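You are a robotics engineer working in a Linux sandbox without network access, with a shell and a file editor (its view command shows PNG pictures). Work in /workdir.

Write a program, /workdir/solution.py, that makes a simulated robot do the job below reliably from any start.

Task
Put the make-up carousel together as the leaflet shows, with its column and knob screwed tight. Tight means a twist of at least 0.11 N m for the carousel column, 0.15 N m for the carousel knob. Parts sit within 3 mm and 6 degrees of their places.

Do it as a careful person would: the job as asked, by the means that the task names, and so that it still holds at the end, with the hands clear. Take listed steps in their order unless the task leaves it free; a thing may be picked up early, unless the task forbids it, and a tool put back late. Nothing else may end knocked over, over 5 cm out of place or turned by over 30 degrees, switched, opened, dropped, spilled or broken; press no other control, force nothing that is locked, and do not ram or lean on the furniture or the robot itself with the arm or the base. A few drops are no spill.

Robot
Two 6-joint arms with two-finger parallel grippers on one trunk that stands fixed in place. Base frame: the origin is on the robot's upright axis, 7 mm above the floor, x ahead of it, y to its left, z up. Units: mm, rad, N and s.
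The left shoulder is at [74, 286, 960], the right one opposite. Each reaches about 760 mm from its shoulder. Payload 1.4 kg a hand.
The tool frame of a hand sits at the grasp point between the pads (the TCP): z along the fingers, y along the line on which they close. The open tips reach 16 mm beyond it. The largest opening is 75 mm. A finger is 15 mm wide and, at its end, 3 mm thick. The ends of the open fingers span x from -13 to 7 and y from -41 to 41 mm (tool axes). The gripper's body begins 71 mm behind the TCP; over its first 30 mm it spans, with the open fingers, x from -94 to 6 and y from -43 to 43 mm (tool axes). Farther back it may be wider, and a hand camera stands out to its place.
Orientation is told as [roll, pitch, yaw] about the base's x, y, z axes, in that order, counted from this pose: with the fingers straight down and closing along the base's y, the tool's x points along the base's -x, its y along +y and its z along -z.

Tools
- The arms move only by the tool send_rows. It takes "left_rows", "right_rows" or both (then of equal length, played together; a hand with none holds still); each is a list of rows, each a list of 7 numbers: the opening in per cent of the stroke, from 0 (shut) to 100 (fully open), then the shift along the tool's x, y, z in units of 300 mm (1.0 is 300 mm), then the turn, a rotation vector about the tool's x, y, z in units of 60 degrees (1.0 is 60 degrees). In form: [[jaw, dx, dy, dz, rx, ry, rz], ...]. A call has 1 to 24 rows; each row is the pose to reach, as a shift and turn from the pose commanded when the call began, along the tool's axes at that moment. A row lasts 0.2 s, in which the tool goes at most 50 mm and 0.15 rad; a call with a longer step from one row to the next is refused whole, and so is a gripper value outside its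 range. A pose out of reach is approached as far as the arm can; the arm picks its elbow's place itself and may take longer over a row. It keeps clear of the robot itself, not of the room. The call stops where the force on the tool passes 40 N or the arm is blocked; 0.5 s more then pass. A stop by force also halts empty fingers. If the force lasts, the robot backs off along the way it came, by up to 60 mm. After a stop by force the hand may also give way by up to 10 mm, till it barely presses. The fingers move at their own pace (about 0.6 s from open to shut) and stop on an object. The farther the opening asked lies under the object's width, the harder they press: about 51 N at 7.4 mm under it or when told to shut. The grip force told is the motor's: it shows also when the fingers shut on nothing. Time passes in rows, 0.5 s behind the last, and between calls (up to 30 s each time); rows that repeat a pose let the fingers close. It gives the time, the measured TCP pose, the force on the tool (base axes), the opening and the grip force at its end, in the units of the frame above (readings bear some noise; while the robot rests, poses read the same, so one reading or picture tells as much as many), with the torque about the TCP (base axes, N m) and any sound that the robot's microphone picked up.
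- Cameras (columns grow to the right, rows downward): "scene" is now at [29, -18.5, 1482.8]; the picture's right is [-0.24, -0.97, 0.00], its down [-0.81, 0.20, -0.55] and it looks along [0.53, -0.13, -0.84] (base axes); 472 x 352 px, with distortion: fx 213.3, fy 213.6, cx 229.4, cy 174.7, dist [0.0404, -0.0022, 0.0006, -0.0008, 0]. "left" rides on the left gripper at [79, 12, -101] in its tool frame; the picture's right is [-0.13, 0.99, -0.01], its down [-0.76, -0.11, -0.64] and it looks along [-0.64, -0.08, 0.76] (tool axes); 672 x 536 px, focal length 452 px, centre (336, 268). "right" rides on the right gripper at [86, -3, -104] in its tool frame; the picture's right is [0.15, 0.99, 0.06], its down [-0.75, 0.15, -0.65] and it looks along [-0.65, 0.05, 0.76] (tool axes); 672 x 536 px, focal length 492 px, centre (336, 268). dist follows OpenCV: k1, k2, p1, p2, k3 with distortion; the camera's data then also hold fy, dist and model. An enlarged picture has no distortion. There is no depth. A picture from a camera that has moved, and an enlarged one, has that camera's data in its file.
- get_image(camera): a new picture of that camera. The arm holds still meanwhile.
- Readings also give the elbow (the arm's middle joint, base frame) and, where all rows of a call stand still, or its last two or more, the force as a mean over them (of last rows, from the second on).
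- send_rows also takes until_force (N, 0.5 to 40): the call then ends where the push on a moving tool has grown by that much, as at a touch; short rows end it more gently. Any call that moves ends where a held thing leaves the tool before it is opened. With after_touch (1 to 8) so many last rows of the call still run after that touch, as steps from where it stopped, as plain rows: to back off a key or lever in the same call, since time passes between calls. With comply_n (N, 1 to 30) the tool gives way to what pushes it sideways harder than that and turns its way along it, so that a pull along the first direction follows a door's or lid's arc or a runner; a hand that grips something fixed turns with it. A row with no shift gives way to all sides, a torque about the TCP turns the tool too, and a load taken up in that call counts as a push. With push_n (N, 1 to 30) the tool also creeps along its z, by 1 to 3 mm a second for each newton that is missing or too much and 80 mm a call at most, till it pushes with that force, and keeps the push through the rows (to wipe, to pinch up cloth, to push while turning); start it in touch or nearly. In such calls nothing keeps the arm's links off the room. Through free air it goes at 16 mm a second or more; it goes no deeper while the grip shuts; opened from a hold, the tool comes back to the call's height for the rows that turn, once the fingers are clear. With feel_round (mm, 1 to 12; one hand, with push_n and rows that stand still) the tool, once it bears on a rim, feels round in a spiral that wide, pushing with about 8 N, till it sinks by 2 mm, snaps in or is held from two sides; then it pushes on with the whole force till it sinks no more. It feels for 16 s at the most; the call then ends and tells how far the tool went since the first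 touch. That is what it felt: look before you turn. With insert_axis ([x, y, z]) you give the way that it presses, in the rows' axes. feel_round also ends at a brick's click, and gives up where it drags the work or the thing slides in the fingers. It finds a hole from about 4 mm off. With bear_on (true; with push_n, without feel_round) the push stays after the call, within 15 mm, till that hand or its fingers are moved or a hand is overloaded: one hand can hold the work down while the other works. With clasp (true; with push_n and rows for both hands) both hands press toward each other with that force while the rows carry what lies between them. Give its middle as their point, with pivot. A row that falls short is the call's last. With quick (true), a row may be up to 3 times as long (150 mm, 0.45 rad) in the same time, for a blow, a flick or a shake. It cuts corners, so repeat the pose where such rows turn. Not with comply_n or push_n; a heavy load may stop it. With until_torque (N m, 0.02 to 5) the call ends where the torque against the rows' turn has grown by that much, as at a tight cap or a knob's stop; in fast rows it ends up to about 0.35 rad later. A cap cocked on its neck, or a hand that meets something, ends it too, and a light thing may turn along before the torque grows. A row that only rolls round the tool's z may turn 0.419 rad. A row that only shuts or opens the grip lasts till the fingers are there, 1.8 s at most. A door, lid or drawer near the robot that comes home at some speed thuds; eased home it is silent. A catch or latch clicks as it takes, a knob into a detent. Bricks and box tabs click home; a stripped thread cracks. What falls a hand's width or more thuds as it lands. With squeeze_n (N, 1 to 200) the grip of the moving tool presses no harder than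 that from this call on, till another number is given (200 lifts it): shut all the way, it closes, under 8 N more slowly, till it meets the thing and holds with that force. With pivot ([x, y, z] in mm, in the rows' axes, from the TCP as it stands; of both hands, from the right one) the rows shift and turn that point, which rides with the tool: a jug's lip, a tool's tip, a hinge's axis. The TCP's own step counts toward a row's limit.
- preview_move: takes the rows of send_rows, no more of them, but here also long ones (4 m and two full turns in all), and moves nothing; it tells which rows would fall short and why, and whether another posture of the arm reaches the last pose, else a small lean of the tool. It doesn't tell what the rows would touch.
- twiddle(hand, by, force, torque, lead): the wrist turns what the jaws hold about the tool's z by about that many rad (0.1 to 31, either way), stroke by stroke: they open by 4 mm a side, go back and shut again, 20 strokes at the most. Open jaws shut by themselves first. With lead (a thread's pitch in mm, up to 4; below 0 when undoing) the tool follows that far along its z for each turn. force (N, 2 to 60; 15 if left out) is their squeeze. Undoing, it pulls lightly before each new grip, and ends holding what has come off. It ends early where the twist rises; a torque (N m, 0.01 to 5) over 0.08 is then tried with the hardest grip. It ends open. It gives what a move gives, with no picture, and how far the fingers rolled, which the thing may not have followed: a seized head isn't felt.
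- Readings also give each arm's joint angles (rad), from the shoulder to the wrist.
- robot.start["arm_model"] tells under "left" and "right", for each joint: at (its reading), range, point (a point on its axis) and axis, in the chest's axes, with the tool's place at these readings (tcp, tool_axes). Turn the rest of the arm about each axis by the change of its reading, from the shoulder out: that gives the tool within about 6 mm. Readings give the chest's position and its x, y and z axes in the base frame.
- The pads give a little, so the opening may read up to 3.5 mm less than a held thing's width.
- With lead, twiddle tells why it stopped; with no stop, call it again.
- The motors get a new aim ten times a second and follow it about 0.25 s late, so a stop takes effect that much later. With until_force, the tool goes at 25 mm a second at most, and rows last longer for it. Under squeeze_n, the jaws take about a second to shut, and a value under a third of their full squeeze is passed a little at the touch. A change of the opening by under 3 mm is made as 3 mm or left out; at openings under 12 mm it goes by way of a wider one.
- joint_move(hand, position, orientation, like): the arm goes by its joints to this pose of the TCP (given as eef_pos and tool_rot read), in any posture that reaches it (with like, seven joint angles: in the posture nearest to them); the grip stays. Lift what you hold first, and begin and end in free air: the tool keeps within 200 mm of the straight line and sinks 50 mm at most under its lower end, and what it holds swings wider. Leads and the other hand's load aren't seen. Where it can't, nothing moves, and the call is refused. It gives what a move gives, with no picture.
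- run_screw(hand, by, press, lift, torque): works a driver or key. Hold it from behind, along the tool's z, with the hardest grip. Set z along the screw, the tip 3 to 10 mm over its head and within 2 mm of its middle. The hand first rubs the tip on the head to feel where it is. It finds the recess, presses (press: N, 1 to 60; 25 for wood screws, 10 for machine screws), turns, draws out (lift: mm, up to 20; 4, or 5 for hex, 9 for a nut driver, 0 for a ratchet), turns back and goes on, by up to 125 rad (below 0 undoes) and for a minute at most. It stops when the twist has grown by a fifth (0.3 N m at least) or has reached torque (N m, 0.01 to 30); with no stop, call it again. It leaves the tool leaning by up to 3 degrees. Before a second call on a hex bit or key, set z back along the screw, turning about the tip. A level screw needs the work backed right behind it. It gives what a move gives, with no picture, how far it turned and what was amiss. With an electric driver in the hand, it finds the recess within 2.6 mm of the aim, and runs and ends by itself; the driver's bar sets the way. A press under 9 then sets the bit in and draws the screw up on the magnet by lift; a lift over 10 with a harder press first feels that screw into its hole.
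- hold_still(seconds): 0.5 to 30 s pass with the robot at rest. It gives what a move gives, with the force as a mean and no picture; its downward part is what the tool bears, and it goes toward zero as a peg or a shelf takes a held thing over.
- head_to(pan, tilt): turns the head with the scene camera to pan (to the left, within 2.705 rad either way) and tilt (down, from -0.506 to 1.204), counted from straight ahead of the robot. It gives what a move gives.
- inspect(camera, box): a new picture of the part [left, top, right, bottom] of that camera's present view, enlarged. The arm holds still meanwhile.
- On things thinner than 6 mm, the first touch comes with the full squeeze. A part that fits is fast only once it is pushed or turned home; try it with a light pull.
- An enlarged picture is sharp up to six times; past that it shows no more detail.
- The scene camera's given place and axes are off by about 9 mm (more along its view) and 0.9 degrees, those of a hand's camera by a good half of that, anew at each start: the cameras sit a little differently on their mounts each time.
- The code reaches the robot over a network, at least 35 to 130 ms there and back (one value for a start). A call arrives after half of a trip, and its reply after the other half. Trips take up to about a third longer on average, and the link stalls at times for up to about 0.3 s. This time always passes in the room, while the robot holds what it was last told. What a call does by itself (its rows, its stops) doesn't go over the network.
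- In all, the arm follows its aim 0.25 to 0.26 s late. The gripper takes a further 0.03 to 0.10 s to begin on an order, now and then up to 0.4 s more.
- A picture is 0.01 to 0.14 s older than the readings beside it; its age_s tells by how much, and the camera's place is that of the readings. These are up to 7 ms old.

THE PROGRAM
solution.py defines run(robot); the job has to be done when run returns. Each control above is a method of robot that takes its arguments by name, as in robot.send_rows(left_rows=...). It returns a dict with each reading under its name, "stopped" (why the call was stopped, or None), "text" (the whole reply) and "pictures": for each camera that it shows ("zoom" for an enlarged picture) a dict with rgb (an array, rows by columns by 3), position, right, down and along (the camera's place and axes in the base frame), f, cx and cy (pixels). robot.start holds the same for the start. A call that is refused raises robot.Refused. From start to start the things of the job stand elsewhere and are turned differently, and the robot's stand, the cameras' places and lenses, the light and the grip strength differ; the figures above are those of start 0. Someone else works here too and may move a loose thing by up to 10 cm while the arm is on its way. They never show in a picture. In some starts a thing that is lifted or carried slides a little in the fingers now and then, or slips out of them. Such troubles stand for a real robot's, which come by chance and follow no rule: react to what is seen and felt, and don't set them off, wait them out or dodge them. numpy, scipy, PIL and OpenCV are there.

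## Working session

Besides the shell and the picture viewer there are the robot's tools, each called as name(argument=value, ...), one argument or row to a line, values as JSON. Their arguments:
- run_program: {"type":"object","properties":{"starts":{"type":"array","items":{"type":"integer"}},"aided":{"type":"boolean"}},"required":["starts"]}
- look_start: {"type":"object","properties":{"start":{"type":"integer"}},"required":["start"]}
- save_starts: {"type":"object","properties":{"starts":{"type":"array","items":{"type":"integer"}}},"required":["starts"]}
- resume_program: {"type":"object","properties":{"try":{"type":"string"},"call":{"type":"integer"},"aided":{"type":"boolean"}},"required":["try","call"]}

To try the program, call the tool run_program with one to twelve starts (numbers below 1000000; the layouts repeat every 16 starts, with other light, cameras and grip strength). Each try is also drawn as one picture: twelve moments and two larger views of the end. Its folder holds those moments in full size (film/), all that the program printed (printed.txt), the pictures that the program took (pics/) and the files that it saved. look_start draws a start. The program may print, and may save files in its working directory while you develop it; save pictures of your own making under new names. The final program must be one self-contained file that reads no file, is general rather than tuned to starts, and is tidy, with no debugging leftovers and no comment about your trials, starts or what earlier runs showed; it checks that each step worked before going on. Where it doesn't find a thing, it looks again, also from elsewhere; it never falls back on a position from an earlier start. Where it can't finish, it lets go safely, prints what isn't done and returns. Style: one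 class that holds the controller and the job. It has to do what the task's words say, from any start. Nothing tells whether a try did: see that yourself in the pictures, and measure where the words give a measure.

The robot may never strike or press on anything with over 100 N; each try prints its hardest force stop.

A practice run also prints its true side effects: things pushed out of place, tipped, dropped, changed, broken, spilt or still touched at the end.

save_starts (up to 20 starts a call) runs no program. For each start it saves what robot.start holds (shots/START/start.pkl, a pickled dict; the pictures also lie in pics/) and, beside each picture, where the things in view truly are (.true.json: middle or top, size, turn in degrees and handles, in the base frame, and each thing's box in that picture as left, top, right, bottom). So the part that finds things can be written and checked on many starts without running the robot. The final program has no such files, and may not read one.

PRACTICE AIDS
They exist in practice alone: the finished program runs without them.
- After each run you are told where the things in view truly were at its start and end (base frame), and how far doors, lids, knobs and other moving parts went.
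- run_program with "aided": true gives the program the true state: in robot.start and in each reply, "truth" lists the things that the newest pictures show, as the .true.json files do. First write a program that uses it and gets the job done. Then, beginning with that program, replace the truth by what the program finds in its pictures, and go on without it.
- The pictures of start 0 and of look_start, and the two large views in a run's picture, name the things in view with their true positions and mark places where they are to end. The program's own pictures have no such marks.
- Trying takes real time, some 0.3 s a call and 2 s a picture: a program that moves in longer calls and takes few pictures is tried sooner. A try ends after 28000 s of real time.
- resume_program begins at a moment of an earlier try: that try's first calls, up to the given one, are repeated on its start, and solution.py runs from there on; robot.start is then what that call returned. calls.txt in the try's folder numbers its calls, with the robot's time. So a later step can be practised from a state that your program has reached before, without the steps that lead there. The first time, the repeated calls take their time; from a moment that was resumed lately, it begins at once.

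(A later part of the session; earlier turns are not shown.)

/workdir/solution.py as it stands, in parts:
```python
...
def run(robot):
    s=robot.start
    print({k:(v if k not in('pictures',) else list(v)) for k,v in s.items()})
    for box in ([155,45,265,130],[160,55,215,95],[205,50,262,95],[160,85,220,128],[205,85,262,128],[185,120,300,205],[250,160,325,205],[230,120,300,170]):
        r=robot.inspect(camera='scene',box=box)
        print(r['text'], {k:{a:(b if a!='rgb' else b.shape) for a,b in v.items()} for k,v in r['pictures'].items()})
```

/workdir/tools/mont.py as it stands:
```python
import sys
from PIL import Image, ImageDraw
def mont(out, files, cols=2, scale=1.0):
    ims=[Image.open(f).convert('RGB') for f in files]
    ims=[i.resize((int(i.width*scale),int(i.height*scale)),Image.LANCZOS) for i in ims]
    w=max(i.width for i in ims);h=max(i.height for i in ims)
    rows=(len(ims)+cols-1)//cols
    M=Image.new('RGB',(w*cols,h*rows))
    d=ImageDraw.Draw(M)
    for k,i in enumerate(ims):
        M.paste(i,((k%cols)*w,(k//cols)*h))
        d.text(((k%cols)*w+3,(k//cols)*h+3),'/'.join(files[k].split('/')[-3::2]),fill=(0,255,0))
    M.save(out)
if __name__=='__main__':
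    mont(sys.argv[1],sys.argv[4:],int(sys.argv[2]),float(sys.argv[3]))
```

View /workdir/tmp/a.png

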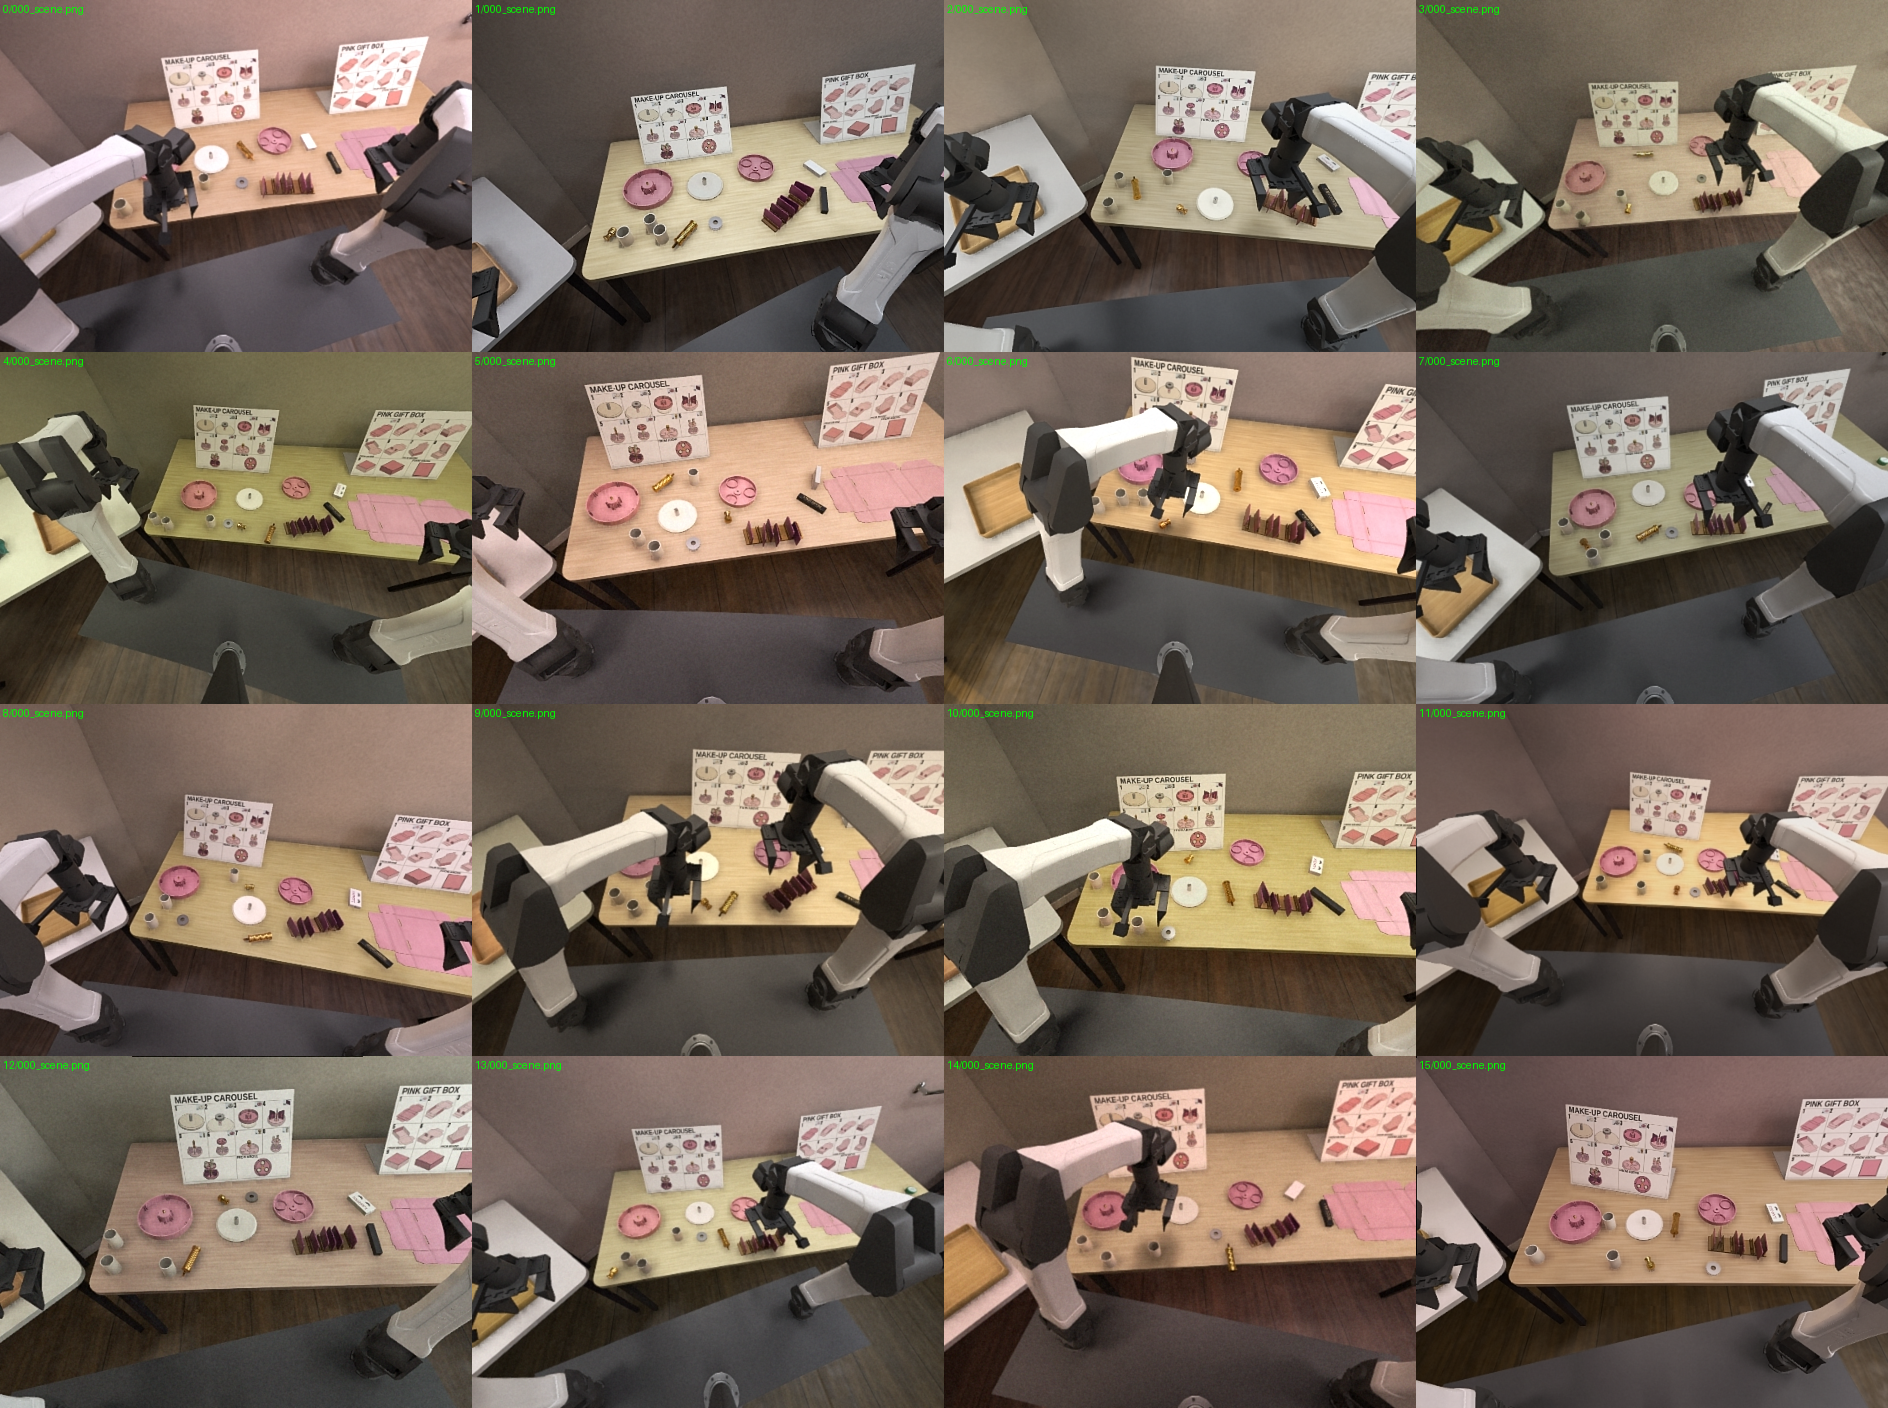

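```bash
cd /workdir; cat > tools/truth.py <<'E'
import json,glob,pickle
def things(s):
    out={}
    for f in glob.glob(f'/workdir/shots/{s}/pics/*.true.json'):
        for t in json.load(open(f))['things']:
            if 'size' in t: out[(t['name'],tuple(t['centre']))]=t
    return sorted(out.values(),key=lambda t:t['name'])
if __name__=='__main__':
  for s in range(16):
    st=pickle.load(open(f'shots/{s}/start.pkl','rb'))
    T=things(s)
    f=[t for t in T if 'foot' in t['name']][0]
    print('==',s,'foot',f['size'][0],'z',f['foot_top_z'][0], 'f',[round(st['pictures'][k]['f']) for k in ('scene','left','right')],st['pictures']['scene']['rgb'].shape,st['pictures']['left']['rgb'].shape)
    nd=0
    for t in T:
        if 'carousel divider' in t['name']:
            nd+=1
            if nd>1: continue
        n=t['name'].replace('carousel ','')
        if n.split()[0] not in 'ball brush column divider foot knob lower upper'.split(): continue
        print(n.split()[0][:5],int(t['centre'][0]),int(t['centre'][1]),(f"y{int(t['yaw'])} t{t['tilt']}" if n in('column','knob','divider') or t['tilt'] else ''),end='; ')
    print(nd)
E
python3 tools/truth.py
python3 - <<'E'
import pickle,numpy as np
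from scipy.spatial.transform import Rotation as R
np.set_printoptions(precision=2,suppress=True)
for s in range(16):
    st=pickle.load(open(f'/workdir/shots/{s}/start.pkl','rb'))
    o=''
    for h in('left','right'):
        Rm=R.from_euler('xyz',st[h+'_tool_rot']).as_matrix()@np.diag([-1,1,-1])
        p=st['pictures'][h]
        o+=f"{np.round(Rm.T@(p['position']-np.array(st[h+'_eef_pos'])))} {Rm.T@p['along']} {Rm.T@p['right']} | "
    print(o)
E
pip list 2>/dev/null; which gcc g++ cc
```

```text
== 0 foot 154.0 z 733.0 f [213, 452, 492] (352, 472, 3) (536, 672, 3)
ball 451 -197 ; brush 476 -48 ; brush 422 77 ; brush 440 255 ; colum 598 -259 y-162 t90; divid 396 -267 y165 t0; foot 601 -100 ; knob 423 18 y19 t90; divid 388 -368 ; lower 639 126 ; upper 632 -409 ; 6
== 1 foot 154.0 z 735.0 f [232, 425, 463] (352, 472, 3) (536, 672, 3)
ball 475 -212 ; brush 495 -18 ; brush 552 4 ; brush 538 95 ; colum 471 -89 y121 t90; divid 394 -397 y18 t0; foot 661 -243 ; knob 582 145 y128 t90; lower 736 -22 ; upper 661 -488 ; 6
== 2 foot 138.0 z 744.0 f [224, 445, 430] (352, 472, 3) (536, 672, 3)
ball 481 -508 ; brush 473 228 ; brush 582 19 ; brush 585 204 ; colum 558 146 y10 t90; divid 462 -337 y143 t0; foot 461 -151 ; knob 445 -26 y-133 t90; divid 416 -415 ; lower 718 -5 ; upper 632 -348 ; 6
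== 3 foot 140.0 z 746.0 f [186, 414, 420] (352, 472, 3) (536, 672, 3)
ball 504 -256 ; brush 374 274 ; brush 450 119 ; brush 439 359 ; colum 693 6 y86 t90; divid 364 -214 y0 t0; foot 509 -73 ; knob 392 96 y-12 t90; divid 379 -284 ; lower 590 285 ; upper 708 -316 ; 6
== 4 foot 140.0 z 732.0 f [180, 447, 464] (352, 472, 3) (536, 672, 3)
ball 435 123 ; brush 415 202 ; brush 359 390 ; brush 370 458 ; colum 429 -78 y-11 t90; divid 463 -171 y-159 t0; foot 605 53 ; knob 432 59 y-97 t90; lower 562 310 ; upper 732 -175 ; 6
== 5 foot 145.0 z 740.0 f [238, 495, 405] (352, 472, 3) (536, 672, 3)
ball 410 78 ; brush 695 95 ; brush 371 197 ; brush 416 265 ; colum 682 214 y141 t90; divid 444 -117 y9 t0; foot 524 145 ; knob 516 -42 y7 t90; lower 571 388 ; upper 644 -82 ; 6
== 6 foot 156.0 z 731.0 f [209, 500, 416] (352, 472, 3) (536, 672, 3)
ball 728 77 ; brush 452 310 ; brush 470 225 ; brush 397 395 ; colum 653 -144 y-1 t90; divid 468 -185 y177 t0; foot 530 -2 ; knob 378 122 y-45 t90; lower 646 286 ; upper 741 -314 ; 6
== 7 foot 150.0 z 741.0 f [217, 472, 464] (352, 472, 3) (536, 672, 3)
ball 449 -200 ; brush 565 200 ; brush 471 54 ; brush 406 108 ; colum 469 -115 y-71 t90; divid 448 -298 y167 t0; foot 675 -159 ; knob 479 138 y-154 t90; lower 643 90 ; upper 597 -381 ; 6
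== 8 foot 147.0 z 733.0 f [202, 435, 454] (352, 472, 3) (536, 672, 3)
ball 454 227 ; brush 704 31 ; brush 521 311 ; brush 423 344 ; colum 403 -81 y105 t90; divid 454 -218 y-157 t0; foot 535 -48 ; knob 656 -46 y87 t90; lower 653 287 ; upper 659 -256 ; 6
== 9 foot 148.0 z 736.0 f [223, 491, 448] (352, 472, 3) (536, 672, 3)
ball 368 106 ; brush 366 206 ; brush 441 151 ; brush 417 275 ; colum 371 -120 y143 t90; divid 361 -284 y-144 t0; foot 554 -35 ; knob 379 -45 y-145 t90; divid 416 -366 ; lower 605 216 ; upper 600 -339 ; 6
== 10 foot 139.0 z 737.0 f [243, 476, 485] (352, 472, 3) (536, 672, 3)
ball 380 83 ; brush 406 297 ; brush 385 182 ; brush 552 375 ; colum 550 -120 y-168 t90; divid 536 -226 y0 t0; foot 555 28 ; knob 711 41 y-35 t90; lower 585 235 ; upper 778 -203 ; 6
== 11 foot 150.0 z 741.0 f [175, 480, 471] (352, 472, 3) (536, 672, 3)
ball 470 -156 ; brush 486 287 ; brush 664 89 ; brush 464 97 ; colum 749 -47 y64 t90; divid 491 -220 y19 t0; foot 638 -33 ; knob 472 -68 y170 t90; divid 520 -303 ; lower 634 237 ; upper 671 -259 ; 5
== 12 foot 142.0 z 735.0 f [256, 507, 412] (352, 472, 3) (536, 672, 3)
ball 674 -199 ; brush 431 123 ; brush 572 288 ; brush 477 292 ; colum 445 58 y149 t90; divid 431 -300 y-5 t0; foot 561 -117 ; knob 679 -91 y-143 t90; lower 643 121 ; upper 594 -335 ; 6
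== 13 foot 148.0 z 743.0 f [185, 435, 442] (352, 472, 3) (536, 672, 3)
ball 484 -98 ; brush 518 5 ; brush 411 163 ; brush 464 221 ; colum 429 -190 y0 t90; divid 362 -252 y-4 t0; foot 624 -129 ; knob 435 289 y142 t90; divid 356 -340 ; lower 664 157 ; upper 568 -357 ; 6
== 14 foot 135.0 z 730.0 f [237, 448, 476] (352, 472, 3) (536, 672, 3)
ball 477 16 ; brush 361 213 ; brush 297 353 ; brush 338 454 ; colum 392 -45 y-164 t87; divid 486 -101 y-148 t0; foot 560 164 ; knob 563 284 y167 t90; lower 498 441 ; upper 679 -76 ; 6
== 15 foot 142.0 z 747.0 f [240, 463, 441] (352, 472, 3) (536, 672, 3)
ball 341 -261 ; brush 505 308 ; brush 431 56 ; brush 591 57 ; colum 532 -178 y160 t90; divid 435 -290 y-19 t0; foot 569 -68 ; knob 400 -58 y13 t90; lower 629 177 ; upper 578 -357 ; 6
[  79.   12. -101.] [-0.64 -0.08  0.76] [-0.13  0.99 -0.01] | [  86.   -4. -104.] [-0.65  0.05  0.76] [0.15 0.99 0.06] | 
[  82.    4. -102.] [-0.64 -0.12  0.76] [-0.07  0.99  0.1 ] | [  83.   -8. -102.] [-0.58  0.11  0.81] [ 0.16  0.99 -0.02] | 
[  85.    8. -104.] [-0.54 -0.06  0.84] [-0.11  0.99  0.01] | [  83.  -13. -100.] [-0.6   0.11  0.79] [ 0.16  0.99 -0.01] | 
[  82.    2. -104.] [-0.6  -0.08  0.8 ] [-0.05  1.    0.06] | [  82.  -13. -103.] [-0.64  0.01  0.77] [0.15 0.98 0.1 ] | 
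[  79.    4. -105.] [-0.54 -0.02  0.84] [-0.1   0.99 -0.04] | [  78.  -14. -103.] [-0.61  0.04  0.79] [0.14 0.99 0.06] | 
[  78.    8. -101.] [-0.57 -0.07  0.82] [-0.05  1.    0.05] | [  85.  -12. -101.] [-0.53  0.08  0.84] [ 0.14  0.99 -0.01] | 
[  80.    6. -101.] [-0.55 -0.03  0.84] [-0.16  0.99 -0.07] | [  84.   -3. -103.] [-0.57  0.07  0.82] [ 0.04  1.   -0.06] | 
[  76.    4. -100.] [-0.57 -0.12  0.81] [-0.21  0.98 -0.  ] | [  81.   -6. -101.] [-0.55  0.06  0.83] [ 0.07  1.   -0.02] | 
[  85.    4. -105.] [-0.55 -0.1   0.83] [-0.2   0.98 -0.01] | [  85.   -3. -105.] [-0.59  0.09  0.8 ] [ 0.08  1.   -0.06] | 
[  84.    7. -104.] [-0.54 -0.05  0.84] [-0.06  1.    0.01] | [  84.  -12. -105.] [-0.58  0.04  0.81] [0.09 1.   0.02] | 
[  83.   11. -105.] [-0.66 -0.1   0.74] [-0.05  0.99  0.09] | [  84.   -5. -106.] [-0.65  0.06  0.76] [ 0.05  1.   -0.04] | 
[  77.    2. -100.] [-0.66 -0.06  0.75] [-0.02  1.    0.07] | [  87.  -14. -106.] [-0.59  0.11  0.8 ] [ 0.15  0.99 -0.03] | 
[  76.    4. -101.] [-0.62 -0.04  0.78] [-0.04  1.    0.02] | [  82.  -12. -101.] [-0.64 -0.    0.77] [0.12 0.99 0.1 ] | 
[  83.    9. -102.] [-0.66 -0.01  0.75] [-0.03  1.   -0.02] | [  85.  -12. -102.] [-0.61  0.07  0.79] [ 0.1   1.   -0.01] | 
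[  83.    7. -100.] [-0.59 -0.09  0.8 ] [-0.07  1.    0.06] | [  84.   -3. -106.] [-0.65  0.07  0.76] [ 0.06  1.   -0.05] | 
[  82.    6. -100.] [-0.64 -0.1   0.76] [-0.16  0.99 -0.  ] | [  85.   -3. -101.] [-0.57  0.08  0.82] [ 0.11  0.99 -0.02] | which: no gcc in (/usr/local/sbin:/usr/local/bin:/usr/sbin:/usr/bin:/sbin:/bin)
which: no g++ in (/usr/local/sbin:/usr/local/bin:/usr/sbin:/usr/bin:/sbin:/bin)
which: no cc in (/usr/local/sbin:/usr/local/bin:/usr/sbin:/usr/bin:/sbin:/bin)
```

```bash
cd /workdir
cat > solution.py <<'E'
import numpy as np, time, os
from scipy.spatial.transform import Rotation as Rot
D=np.diag([-1.,1,-1])
def pose(r,h): return np.array(r[h+'_eef_pos']), Rot.from_euler('xyz',r[h+'_tool_rot']).as_matrix()@D
def run(robot):
    np.set_printoptions(precision=2,suppress=True)
    print(os.getcwd(), os.listdir('.'))
    r=robot.start
    h='right'
    t=time.time()
    r=robot.joint_move(hand=h,position=[420,-200,900],orientation=[0,0,0])
    print(time.time()-t,r['text'],list(r['pictures']))
    cp=np.array([420,-200,900.]);cR=D.copy()
    def go(p,R=None,n=None,extra=0):
        nonlocal cp,cR,r
        R=cR if R is None else R
        d=cR.T@(p-cp); w=Rot.from_matrix(cR.T@R).as_rotvec()
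        n=n or int(max(np.linalg.norm(d)/30,np.linalg.norm(w)/.12))+1
        rows=[[100,*(d*min(k/n,1)/300),*(w*min(k/n,1)/(np.pi/3))] for k in range(1,n+1+extra)]
        t=time.time()
        r=robot.send_rows(**{h+'_rows':[[float(x) for x in q] for q in rows]})
        cp=np.array(p,float);cR=R
        mp,mR=pose(r,h)
        print(round(time.time()-t,2),r['time_s'],'cmd',cp,'err',mp-cp,np.degrees(Rot.from_matrix(mR@cR.T).as_rotvec()),'F',r[h+'_force'],r[h+'_wrist_torque'],r['stopped'],list(r['pictures']))
    go(cp)
    print(r['text'])
    for ax in range(3):
        for s in [1]*8+[-1]*14+[6]:
            go(cp+np.eye(3)[ax]*s)
    for d in ([50,0,0],[-50,0,0],[0,50,0],[0,-50,0],[0,0,50],[0,0,-50]):
        go(cp+d)
    r=robot.hold_still(seconds=2); print(r['text'])
    print(robot.preview_move(right_rows=[[100,-1,0,0,0,0,0]])['text'])
    r=robot.twiddle(hand=h,by=6,force=10,torque=0.2,lead=1.5); print(r['text'])
    t=time.time();r=robot.get_image(camera='right'); print(time.time()-t,r['text'],list(r))
    t=time.time();r=robot.head_to(pan=0,tilt=0.95); print(time.time()-t,r['text'],list(r['pictures']))
E
```

```text
(no output)
```

run_program(
  starts=[0],
)

```text
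start 0: the program ran to its end; ended at 78 s after 82 calls; force stops 0; side effects: none; picture: runs/003_start0/film.png
truly, at the start (base frame, mm): carousel foot middle [601.0, -100.0, 759.0], turned -175.0 degrees; ball ring middle [451.0, -197.0, 739.0], turned 116.0 degrees; lower carousel tier middle [639.0, 126.0, 759.0], turned 135.0 degrees; carousel divider middle [396.0, -267.0, 769.0], turned 165.0 degrees; carousel divider middle [401.0, -326.0, 769.0], turned 161.0 degrees; carousel divider middle [392.0, -351.0, 769.0], turned 167.0 degrees; carousel divider middle [390.0, -373.0, 769.0], turned 159.0 degrees; carousel divider middle [375.0, -421.0, 769.0], turned 167.0 degrees; carousel divider middle [368.0, -445.0, 769.0], turned 158.0 degrees; upper carousel tier middle [632.0, -409.0, 744.0], turned -130.0 degrees; brush cup middle [476.0, -48.0, 765.0], turned -19.0 degrees; brush cup middle [422.0, 77.0, 765.0], turned -4.0 degrees; brush cup middle [440.0, 255.0, 765.0], turned -122.0 degrees; carousel column middle [598.0, -259.0, 749.0], turned -162.0 degrees; carousel knob middle [423.0, 18.0, 748.0], turned 19.0 degrees; divider holder middle [388.0, -368.0, 745.0], turned -103.0 degrees
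truly, at the end (base frame, mm): carousel foot middle [601.0, -100.0, 759.0], turned -175.0 degrees; ball ring middle [451.0, -197.0, 739.0], turned 116.0 degrees; lower carousel tier middle [639.0, 126.0, 759.0], turned 135.0 degrees; carousel divider middle [396.0, -267.0, 769.0], turned 165.0 degrees; carousel divider middle [401.0, -326.0, 769.0], turned 161.0 degrees; carousel divider middle [392.0, -351.0, 769.0], turned 167.0 degrees; carousel divider middle [390.0, -373.0, 769.0], turned 159.0 degrees; carousel divider middle [375.0, -421.0, 769.0], turned 167.0 degrees; carousel divider middle [368.0, -445.0, 769.0], turned 158.0 degrees; upper carousel tier middle [632.0, -409.0, 744.0], turned -130.0 degrees; brush cup middle [476.0, -48.0, 765.0], turned -19.0 degrees; brush cup middle [422.0, 77.0, 765.0], turned -4.0 degrees; brush cup middle [440.0, 255.0, 765.0], turned -122.0 degrees; carousel column middle [598.0, -259.0, 749.0], turned -162.0 degrees; carousel knob middle [423.0, 18.0, 748.0], turned 19.0 degrees; divider holder middle [388.0, -368.0, 745.0], turned -103.0 degrees
.04, 0.03]
left_wrist_torque: [0.0, -0.01, -0.02]
left_grip_width: 74.9
left_grip_force: 0.1
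left_joint angles: [0.782, 0.319, 0.0, 1.56, 1.258, 1.574, 0.778]
left_elbow: [133.1, 227.0, 1211.1]
right_eef_pos: [419.7, -198.6, 903.8]
right_tool_rot: [0.004, -0.008, -0.002]
right_force: [-0.5, -0.1, 0.9]
right_mean force: [-0.46, -0.29, 0.32]
right_wrist_torque: [0.0, 0.01, -0.02]
right_grip_width: 74.9
right_grip_force: 0.0
right_joint angles: [0.244, 0.578, 0.0, 1.377, 1.176, 1.569, 0.246]
right_elbow: [219.2, -259.9, 1181.0]
chest position: [0.1, 0.0, 960.1]
chest axes: [[1.0, 0.0, 0.0], [0.0, 1.0, 0.0], [0.0, 0.0, 1.0]]
head pan, tilt: [-0.243, 0.99]
right hand would fall short: row 1 (row 1: joint 4 at its end (1 is at the shoulder); short by 216.0 mm and 0.0 rad; no clear posture reaches the last pose from here)
time_s: 76.9
left_eef_pos: [268.9, 50.6, 952.4]
left_tool_rot: [0.002, -0.005, -0.003]
left_force: [0.2, 1.7, -0.2]
left_mean force: [0.13, 0.07, -0.14]
left_wrist_torque: [0.01, 0.03, -0.01]
left_grip_width: 74.9
left_grip_force: 0.1
left_joint angles: [0.782, 0.319, 0.0, 1.56, 1.258, 1.574, 0.778]
left_elbow: [133.1, 227.0, 1211.1]
right_eef_pos: [418.7, -199.7, 900.5]
right_tool_rot: [0.0, -0.002, 0.0]
right_force: [-0.1, -0.1, -0.4]
right_mean force: [0.31, 0.12, -0.09]
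right_wrist_torque: [-0.03, 0.03, 0.02]
right_grip_width: 0.0
right_grip_force: 0.0
right_joint angles: [0.244, 0.583, 0.0, 1.384, 1.173, 1.571, 0.244]
right_elbow: [221.0, -260.0, 1180.0]
chest position: [0.1, 0.0, 960.1]
chest axes: [[1.0, 0.0, 0.0], [0.0, 1.0, 0.0], [0.0, 0.0, 1.0]]
head pan, tilt: [-0.243, 0.99]
fingers rolled: 0.0
strokes: 0
stopped: the jaws are shut, and hold nothing
0.7333083152770996 taken ['stopped', 'text', 'taken', 'pictures']
0.6237878799438477 time_s: 78.4
left_eef_pos: [268.9, 50.6, 952.4]
left_tool_rot: [0.002, -0.005, -0.003]
left_force: [0.6, 0.3, -0.7]
left_wrist_torque: [0.03, -0.03, 0.0]
left_grip_width: 74.9
left_grip_force: 0.2
left_joint angles: [0.782, 0.319, 0.0, 1.56, 1.258, 1.574, 0.778]
left_elbow: [133.1, 227.0, 1211.1]
right_eef_pos: [418.7, -199.7, 900.5]
right_tool_rot: [0.0, -0.002, 0.0]
right_force: [0.4, 0.3, 0.2]
right_wrist_torque: [0.0, 0.0, 0.0]
right_grip_width: 0.0
right_grip_force: 0.1
right_joint angles: [0.244, 0.583, 0.0, 1.384, 1.173, 1.571, 0.244]
right_elbow: [221.0, -260.0, 1180.0]
chest position: [0.1, 0.0, 960.1]
chest axes: [[1.0, 0.0, 0.0], [0.0, 1.0, 0.0], [0.0, 0.0, 1.0]]
head pan, tilt: [0.0, 0.949] []
```

```bash
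cd /workdir; cat $(ls -d runs/* | tail -1)/printed.txt
```

```text
/workdir/runs/003_start0 ['.link', 'solution.py', 'printed.txt', 'pics']
0.858234167098999 time_s: 1.5
left_eef_pos: [269.0, 50.8, 952.4]
left_tool_rot: [0.002, -0.005, -0.002]
left_force: [0.3, -1.1, -0.2]
left_wrist_torque: [0.0, 0.0, -0.04]
left_grip_width: 74.9
left_grip_force: 0.1
left_joint angles: [0.782, 0.319, 0.0, 1.56, 1.258, 1.574, 0.778]
left_elbow: [133.0, 228.0, 1211.1]
right_eef_pos: [419.4, -197.0, 901.8]
right_tool_rot: [0.002, -0.007, 0.01]
right_force: [-4.9, -1.6, -1.3]
right_wrist_torque: [0.01, 0.0, 0.06]
right_grip_width: 74.9
right_grip_force: 0.0
right_joint angles: [0.251, 0.583, 0.0, 1.381, 1.171, 1.571, 0.241]
right_elbow: [219.9, -259.0, 1179.9]
chest position: [0.1, 0.1, 960.1]
chest axes: [[1.0, 0.0001, 0.0], [-0.0001, 1.0, 0.0], [0.0, 0.0, 1.0]]
head pan, tilt: [-0.243, 0.99] []
0.48 2.5 cmd [ 420. -200.  900.] err [-0.8  3.2  1.9] [ 0.23 -0.4   0.57] F [-0.6, 0.8, 0.3] [0.04, -0.01, 0.03] None []
time_s: 2.5
left_eef_pos: [268.9, 50.6, 952.4]
left_tool_rot: [0.002, -0.005, -0.003]
left_force: [-0.4, -0.9, 0.1]
left_mean force: [-0.74, 0.71, -0.37]
left_wrist_torque: [0.03, 0.01, -0.01]
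left_grip_width: 74.9
left_grip_force: 0.0
left_joint angles: [0.782, 0.319, 0.0, 1.56, 1.258, 1.574, 0.778]
left_elbow: [133.1, 227.0, 1211.1]
right_eef_pos: [419.2, -196.8, 901.9]
right_tool_rot: [0.004, -0.007, 0.01]
right_force: [-0.6, 0.8, 0.3]
right_mean force: [0.27, 0.63, 0.23]
right_wrist_torque: [0.04, -0.01, 0.03]
right_grip_width: 74.9
right_grip_force: 0.1
right_joint angles: [0.251, 0.581, 0.0, 1.381, 1.171, 1.569, 0.241]
right_elbow: [220.0, -258.9, 1181.0]
right joints allow a turn about the tool's z of: [1.745, -2.269]
chest position: [0.1, 0.0, 960.1]
chest axes: [[1.0, 0.0, 0.0], [0.0, 1.0, 0.0], [0.0, 0.0, 1.0]]
head pan, tilt: [-0.243, 0.99]
0.42 3.4 cmd [ 421. -200.  900.] err [-1.7  2.4  1.1] [ 0.17 -0.29  0.4 ] F [-1.4, 0.2, 0.3] [0.0, -0.01, 0.0] None []
0.46 4.3 cmd [ 422. -200.  900.] err [-1.8  2.8  1. ] [ 0.17 -0.29  0.4 ] F [-1.6, -0.2, 0.0] [0.08, -0.01, 0.0] None []
0.42 5.2 cmd [ 423. -200.  900.] err [-1.3  2.3  0.8] [ 0.23 -0.29  0.29] F [-3.4, -0.9, -1.0] [0.03, -0.03, 0.0] None []
0.61 6.0 cmd [ 424. -200.  900.] err [-1.4  2.6  0.9] [ 0.23 -0.29  0.29] F [-2.3, -1.2, 0.1] [0.04, 0.0, -0.01] None []
0.41 6.8 cmd [ 425. -200.  900.] err [-1.2  2.6  0.8] [ 0.23 -0.29  0.17] F [-3.9, -0.5, -0.6] [0.03, -0.02, 0.0] None []
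0.39 7.7 cmd [ 426. -200.  900.] err [-1.3  3.   0.8] [ 0.23 -0.29  0.29] F [-4.6, -1.9, -0.4] [0.0, 0.05, 0.03] None []
0.42 8.5 cmd [ 427. -200.  900.] err [-0.7  2.3  1. ] [ 0.23 -0.29  0.12] F [-5.6, -1.0, -0.8] [0.03, 0.0, 0.01] None []
0.41 9.4 cmd [ 428. -200.  900.] err [-0.9  1.9  1.1] [ 0.23 -0.29  0.12] F [-1.8, -0.2, -0.9] [0.01, 0.02, -0.01] None []
0.41 10.2 cmd [ 427. -200.  900.] err [0.1 2.1 1.1] [ 0.23 -0.4   0.12] F [1.4, 0.4, 0.6] [0.05, 0.03, 0.0] None []
0.6 11.0 cmd [ 426. -200.  900.] err [1.  2.1 1. ] [ 0.23 -0.4   0.12] F [-0.4, 0.5, -0.1] [0.04, 0.0, -0.02] None []
0.44 11.9 cmd [ 425. -200.  900.] err [1.3 2.2 0.4] [ 0.11 -0.23  0.11] F [1.7, 0.1, 0.6] [0.04, 0.01, 0.04] None []
0.44 12.7 cmd [ 424. -200.  900.] err [-0.2  1.7 -1. ] [-0.    0.17  0.11] F [5.5, 1.6, -0.4] [0.02, 0.02, 0.0] None []
0.43 13.6 cmd [ 423. -200.  900.] err [-0.3  1.4 -2. ] [-0.    0.29  0.11] F [2.2, 0.1, -0.4] [0.05, 0.01, 0.02] None []
0.44 14.4 cmd [ 422. -200.  900.] err [ 0.   0.8 -1.8] [0.   0.29 0.  ] F [4.6, 1.2, 0.5] [0.02, 0.09, 0.01] None []
0.45 15.3 cmd [ 421. -200.  900.] err [-1.   1.3 -1.5] [-0.    0.4   0.17] F [3.8, 0.7, 0.4] [0.03, 0.04, 0.02] None []
0.61 16.1 cmd [ 420. -200.  900.] err [-0.1  1.2 -1.7] [-0.    0.4   0.17] F [1.8, 0.4, 0.0] [0.03, 0.02, 0.0] None []
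0.43 17.0 cmd [ 419. -200.  900.] err [ 0.   1.  -1.6] [-0.    0.4   0.17] F [1.6, 0.6, 0.1] [0.05, 0.02, 0.03] None []
0.46 17.9 cmd [ 418. -200.  900.] err [-0.3  0.8 -1.6] [-0.    0.4   0.17] F [2.2, 0.5, 0.3] [0.0, 0.01, 0.0] None []
0.43 18.7 cmd [ 417. -200.  900.] err [-0.2  0.5 -1.2] [-0.    0.4   0.17] F [2.3, 0.6, 1.2] [0.03, 0.04, 0.02] None []
0.41 19.5 cmd [ 416. -200.  900.] err [ 0.2  0.9 -1.1] [-0.    0.4   0.06] F [2.7, 0.7, -0.8] [-0.01, 0.04, 0.02] None []
0.41 20.4 cmd [ 415. -200.  900.] err [-0.1  0.7 -1.7] [-0.    0.29  0.11] F [2.5, 0.4, 0.1] [0.01, 0.06, 0.03] None []
0.59 21.2 cmd [ 414. -200.  900.] err [ 0.2  0.5 -1.7] [-0.    0.4   0.11] F [1.6, 0.5, -0.1] [0.0, 0.02, 0.01] None []
0.42 22.1 cmd [ 420. -200.  900.] err [-0.6  0.9  2.1] [ 0.17 -0.29  0.  ] F [-2.8, 0.0, -0.1] [0.06, 0.01, 0.0] None []
0.41 22.9 cmd [ 420. -199.  900.] err [-0.6  0.8  2.2] [ 0.17 -0.29  0.12] F [-0.7, -0.5, 0.3] [-0.01, -0.01, 0.01] None []
0.42 23.8 cmd [ 420. -198.  900.] err [-0.8  0.5  2.4] [ 0.17 -0.29  0.12] F [-1.2, -0.2, 0.1] [0.03, 0.03, 0.06] None []
0.42 24.6 cmd [ 420. -197.  900.] err [-0.7 -0.3  1.5] [ 0.17 -0.17  0.11] F [-2.4, -0.9, -0.6] [0.02, -0.01, -0.03] None []
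0.41 25.5 cmd [ 420. -196.  900.] err [-0.9 -0.8  1. ] [ 0.17 -0.17  0.11] F [-1.7, -0.1, -0.4] [0.0, 0.02, 0.07] None []
0.59 26.3 cmd [ 420. -195.  900.] err [-0.5 -0.8  0. ] [0.11 0.   0.  ] F [-3.7, -1.5, -0.6] [0.05, 0.05, -0.01] None []
0.43 27.2 cmd [ 420. -194.  900.] err [-0.7 -0.9  0.6] [ 0.23 -0.11  0.11] F [-3.2, -0.8, -0.8] [0.04, -0.02, -0.01] None []
0.42 28.0 cmd [ 420. -193.  900.] err [-0.6 -0.4  0.5] [ 0.23 -0.11  0.11] F [-1.5, -0.8, 0.3] [0.04, -0.01, 0.04] None []
0.44 28.9 cmd [ 420. -192.  900.] err [-0.4  0.1  0.3] [ 0.17 -0.17  0.11] F [-1.7, -0.5, -0.5] [0.07, -0.01, 0.02] None []
0.43 29.7 cmd [ 420. -193.  900.] err [-0.6 -0.1  0.5] [ 0.17 -0.11  0.  ] F [0.3, -0.4, 1.4] [0.0, 0.02, -0.01] None []
0.43 30.6 cmd [ 420. -194.  900.] err [-0.8  1.4  0.4] [ 0.17 -0.11  0.  ] F [-1.3, -0.3, -0.3] [0.03, 0.03, 0.04] None []
0.58 31.4 cmd [ 420. -195.  900.] err [-0.7  1.9  0.4] [ 0.17 -0.11 -0.11] F [-0.9, 0.2, 0.1] [0.05, -0.02, 0.02] None []
0.44 32.3 cmd [ 420. -196.  900.] err [-0.4  1.8  0.4] [ 0.11 -0.11 -0.11] F [-4.9, -0.5, -0.4] [0.05, 0.0, -0.02] None []
0.45 33.1 cmd [ 420. -197.  900.] err [0.2 1.9 0.5] [ 0.17 -0.11 -0.11] F [0.7, -0.4, 1.2] [0.03, 0.01, -0.02] None []
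0.42 34.0 cmd [ 420. -198.  900.] err [0.1 2.5 0.5] [ 0.11 -0.11 -0.11] F [1.2, 1.7, 0.9] [0.01, 0.03, -0.07] None []
0.44 34.8 cmd [ 420. -199.  900.] err [-0.6  2.  -0.4] [ 0.11  0.11 -0.17] F [5.3, 1.8, 1.2] [0.04, 0.03, -0.05] None []
0.44 35.7 cmd [ 420. -200.  900.] err [-0.9  2.1 -0.6] [ 0.11  0.11 -0.11] F [2.2, 1.0, 0.2] [0.06, -0.03, -0.03] None []
0.61 36.5 cmd [ 420. -201.  900.] err [-0.8  3.  -0.7] [ 0.11  0.23 -0.11] F [0.5, 1.2, 0.1] [0.03, 0.02, -0.03] None []
0.43 37.4 cmd [ 420. -202.  900.] err [-0.8  2.3 -1.5] [ 0.    0.29 -0.11] F [1.8, 1.4, 1.1] [0.01, 0.05, 0.01] None []
0.43 38.2 cmd [ 420. -203.  900.] err [-0.6  2.3 -1. ] [ 0.11  0.17 -0.11] F [1.9, 0.8, 0.0] [0.05, -0.03, -0.04] None []
0.44 39.1 cmd [ 420. -204.  900.] err [-1.   2.3 -1.7] [ 0.    0.29 -0.11] F [2.3, 0.9, 0.2] [0.04, 0.0, -0.04] None []
0.45 39.9 cmd [ 420. -205.  900.] err [-1.1  1.8 -1.7] [ 0.    0.4  -0.17] F [2.9, 0.1, 0.5] [0.02, 0.0, -0.02] None []
0.43 40.8 cmd [ 420. -206.  900.] err [-0.8  1.4 -1.6] [ 0.    0.4  -0.11] F [2.0, 1.2, 0.0] [0.01, 0.05, -0.09] None []
0.6 41.6 cmd [ 420. -200.  900.] err [-0.8 -1.  -0.7] [ 0.11  0.23 -0.11] F [-1.9, -0.5, 0.1] [0.04, 0.01, 0.0] None []
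0.4 42.5 cmd [ 420. -200.  901.] err [-0.8 -1.  -1.6] [ 0.11  0.23 -0.11] F [-1.3, -0.9, -0.1] [0.04, 0.04, 0.04] None []
0.41 43.3 cmd [ 420. -200.  902.] err [-0.3 -1.1 -1.9] [ 0.11  0.23 -0.11] F [-1.4, -0.2, -1.6] [-0.01, -0.01, -0.01] None []
0.43 44.1 cmd [ 420. -200.  903.] err [ 0.1 -0.4 -1.6] [ 0.11  0.11 -0.  ] F [-0.6, -1.7, -1.2] [0.03, -0.02, 0.04] None []
0.41 45.0 cmd [ 420. -200.  904.] err [-0.7 -0.2 -1.9] [ 0.11  0.23 -0.  ] F [-0.4, -0.2, -1.2] [0.0, 0.01, 0.0] None []
0.43 45.9 cmd [ 420. -200.  905.] err [ 0.  -0.5 -2.1] [ 0.11  0.23 -0.  ] F [-1.7, -0.8, -1.4] [0.0, -0.03, -0.02] None []
0.6 46.7 cmd [ 420. -200.  906.] err [-0.7 -0.3 -2.8] [0.   0.29 0.  ] F [0.3, 0.8, -1.4] [0.0, -0.05, 0.0] None []
0.44 47.5 cmd [ 420. -200.  907.] err [ 0.1  0.  -2.3] [ 0.11  0.23 -0.  ] F [0.4, -0.5, 0.0] [-0.01, -0.02, 0.02] None []
0.43 48.4 cmd [ 420. -200.  908.] err [-0.3  0.  -2.8] [0.  0.4 0. ] F [-0.8, 0.0, -0.4] [0.02, -0.03, 0.03] None []
0.44 49.2 cmd [ 420. -200.  907.] err [-0.1 -0.2 -2. ] [0.   0.29 0.  ] F [0.8, 0.1, -0.8] [0.01, 0.05, 0.03] None []
0.45 50.1 cmd [ 420. -200.  906.] err [-0.1 -0.7 -0.7] [ 0.    0.29 -0.11] F [4.6, 1.8, 1.0] [0.04, 0.05, -0.03] None []
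1.97 50.9 cmd [ 420. -200.  905.] err [ 0.3  0.3 -0.2] [ 0.06  0.23 -0.  ] F [3.4, 0.8, 0.2] [0.02, 0.03, 0.08] None []
0.59 51.8 cmd [ 420. -200.  904.] err [ 0.1  0.  -0.4] [ 0.06  0.23 -0.  ] F [1.6, 0.7, 0.7] [0.0, 0.01, -0.01] None []
0.43 52.6 cmd [ 420. -200.  903.] err [ 0.5 -0.2  0.7] [0.11 0.   0.  ] F [-0.3, 1.0, 0.0] [0.02, 0.04, -0.02] None []
0.42 53.5 cmd [ 420. -200.  902.] err [ 0.4 -0.6  0.1] [0.11 0.   0.  ] F [1.1, 0.6, 1.5] [0.05, 0.04, -0.02] None []
0.43 54.3 cmd [ 420. -200.  901.] err [ 0.1 -0.3  0.3] [ 0.11  0.11 -0.  ] F [1.3, -0.4, 0.9] [0.04, 0.04, -0.01] None []
0.42 55.1 cmd [ 420. -200.  900.] err [0.1 0.  0.8] [0.11 0.   0.  ] F [1.0, -0.1, 0.1] [0.04, -0.01, -0.01] None []
0.43 56.0 cmd [ 420. -200.  899.] err [0.  0.  0.8] [0.11 0.   0.  ] F [0.2, -0.3, 0.2] [0.0, 0.02, 0.02] None []
0.6 56.8 cmd [ 420. -200.  898.] err [-0.1  0.1  1.2] [0.11 0.   0.  ] F [0.8, -0.2, 0.3] [0.04, 0.0, 0.01] None []
0.43 57.7 cmd [ 420. -200.  897.] err [0.  0.1 1.7] [0.11 0.   0.  ] F [1.1, -1.1, 0.3] [-0.01, 0.03, 0.03] None []
0.44 58.5 cmd [ 420. -200.  896.] err [ 0.2 -0.8  1.8] [ 0.11 -0.11 -0.11] F [3.1, 0.8, 1.1] [0.02, 0.05, -0.03] None []
0.44 59.4 cmd [ 420. -200.  895.] err [ 0.6 -0.5  2.3] [ 0.23 -0.23  0.  ] F [1.9, 0.0, 1.3] [0.0, 0.03, -0.01] None []
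0.44 60.3 cmd [ 420. -200.  894.] err [-0.1 -0.2  1.7] [ 0.11 -0.11  0.  ] F [2.7, 0.9, 1.6] [0.03, 0.02, 0.0] None []
0.45 61.1 cmd [ 420. -200.  900.] err [-1.2 -0.3 -2.2] [ 0.11  0.17 -0.  ] F [-2.1, 0.1, -0.8] [0.05, -0.02, 0.02] None []
0.72 62.2 cmd [ 470. -200.  900.] err [-1.5  1.   1.7] [ 0.11  0.11 -0.17] F [-9.1, -1.2, -1.5] [-0.02, -0.05, -0.04] None []
0.56 63.2 cmd [ 420. -200.  900.] err [ 2.8  0.9 -0.6] [ 0.11 -0.11  0.  ] F [7.5, 1.4, 1.4] [0.02, 0.07, 0.06] None []
0.54 64.3 cmd [ 420. -150.  900.] err [ 0.2 -0.1 -0.2] [ 0.29 -0.17  0.12] F [-3.8, -1.4, -1.3] [0.05, -0.01, 0.05] None []
0.56 65.3 cmd [ 420. -200.  900.] err [ 0.   0.2 -0.8] [ 0.12  0.29 -0.29] F [6.7, 1.8, 1.0] [-0.01, 0.04, -0.06] None []
0.59 66.4 cmd [ 420. -200.  950.] err [-1.   0.5 -2.7] [ 0.    0.52 -0.11] F [-7.3, -1.9, -3.1] [0.04, -0.05, -0.02] None []
0.75 67.5 cmd [ 420. -200.  900.] err [-0.4  1.6  3.7] [ 0.23 -0.46 -0.11] F [-1.8, -0.9, 0.4] [0.01, 0.01, 0.01] None []
time_s: 70.1
left_eef_pos: [268.9, 50.6, 952.4]
left_tool_rot: [0.002, -0.005, -0.003]
left_force: [0.1, 0.4, -0.1]
left_mean force: [-0.18, -0.04, 0.03]
left_wrist_torque: [0.0, -0.01, -0.02]
left_grip_width: 74.9
left_grip_force: 0.1
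left_joint angles: [0.782, 0.319, 0.0, 1.56, 1.258, 1.574, 0.778]
left_elbow: [133.1, 227.0, 1211.1]
right_eef_pos: [419.7, -198.6, 903.8]
right_tool_rot: [0.004, -0.008, -0.002]
right_force: [-0.5, -0.1, 0.9]
right_mean force: [-0.46, -0.29, 0.32]
right_wrist_torque: [0.0, 0.01, -0.02]
right_grip_width: 74.9
right_grip_force: 0.0
right_joint angles: [0.244, 0.578, 0.0, 1.377, 1.176, 1.569, 0.246]
right_elbow: [219.2, -259.9, 1181.0]
chest position: [0.1, 0.0, 960.1]
chest axes: [[1.0, 0.0, 0.0], [0.0, 1.0, 0.0], [0.0, 0.0, 1.0]]
head pan, tilt: [-0.243, 0.99]
right hand would fall short: row 1 (row 1: joint 4 at its end (1 is at the shoulder); short by 216.0 mm and 0.0 rad; no clear posture reaches the last pose from here)
time_s: 76.9
left_eef_pos: [268.9, 50.6, 952.4]
left_tool_rot: [0.002, -0.005, -0.003]
left_force: [0.2, 1.7, -0.2]
left_mean force: [0.13, 0.07, -0.14]
left_wrist_torque: [0.01, 0.03, -0.01]
left_grip_width: 74.9
left_grip_force: 0.1
left_joint angles: [0.782, 0.319, 0.0, 1.56, 1.258, 1.574, 0.778]
left_elbow: [133.1, 227.0, 1211.1]
right_eef_pos: [418.7, -199.7, 900.5]
right_tool_rot: [0.0, -0.002, 0.0]
right_force: [-0.1, -0.1, -0.4]
right_mean force: [0.31, 0.12, -0.09]
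right_wrist_torque: [-0.03, 0.03, 0.02]
right_grip_width: 0.0
right_grip_force: 0.0
right_joint angles: [0.244, 0.583, 0.0, 1.384, 1.173, 1.571, 0.244]
right_elbow: [221.0, -260.0, 1180.0]
chest position: [0.1, 0.0, 960.1]
chest axes: [[1.0, 0.0, 0.0], [0.0, 1.0, 0.0], [0.0, 0.0, 1.0]]
head pan, tilt: [-0.243, 0.99]
fingers rolled: 0.0
strokes: 0
stopped: the jaws are shut, and hold nothing
0.7333083152770996 taken ['stopped', 'text', 'taken', 'pictures']
0.6237878799438477 time_s: 78.4
left_eef_pos: [268.9, 50.6, 952.4]
left_tool_rot: [0.002, -0.005, -0.003]
left_force: [0.6, 0.3, -0.7]
left_wrist_torque: [0.03, -0.03, 0.0]
left_grip_width: 74.9
left_grip_force: 0.2
left_joint angles: [0.782, 0.319, 0.0, 1.56, 1.258, 1.574, 0.778]
left_elbow: [133.1, 227.0, 1211.1]
right_eef_pos: [418.7, -199.7, 900.5]
right_tool_rot: [0.0, -0.002, 0.0]
right_force: [0.4, 0.3, 0.2]
right_wrist_torque: [0.0, 0.0, 0.0]
right_grip_width: 0.0
right_grip_force: 0.1
right_joint angles: [0.244, 0.583, 0.0, 1.384, 1.173, 1.571, 0.244]
right_elbow: [221.0, -260.0, 1180.0]
chest position: [0.1, 0.0, 960.1]
chest axes: [[1.0, 0.0, 0.0], [0.0, 1.0, 0.0], [0.0, 0.0, 1.0]]
head pan, tilt: [0.0, 0.949] []
```

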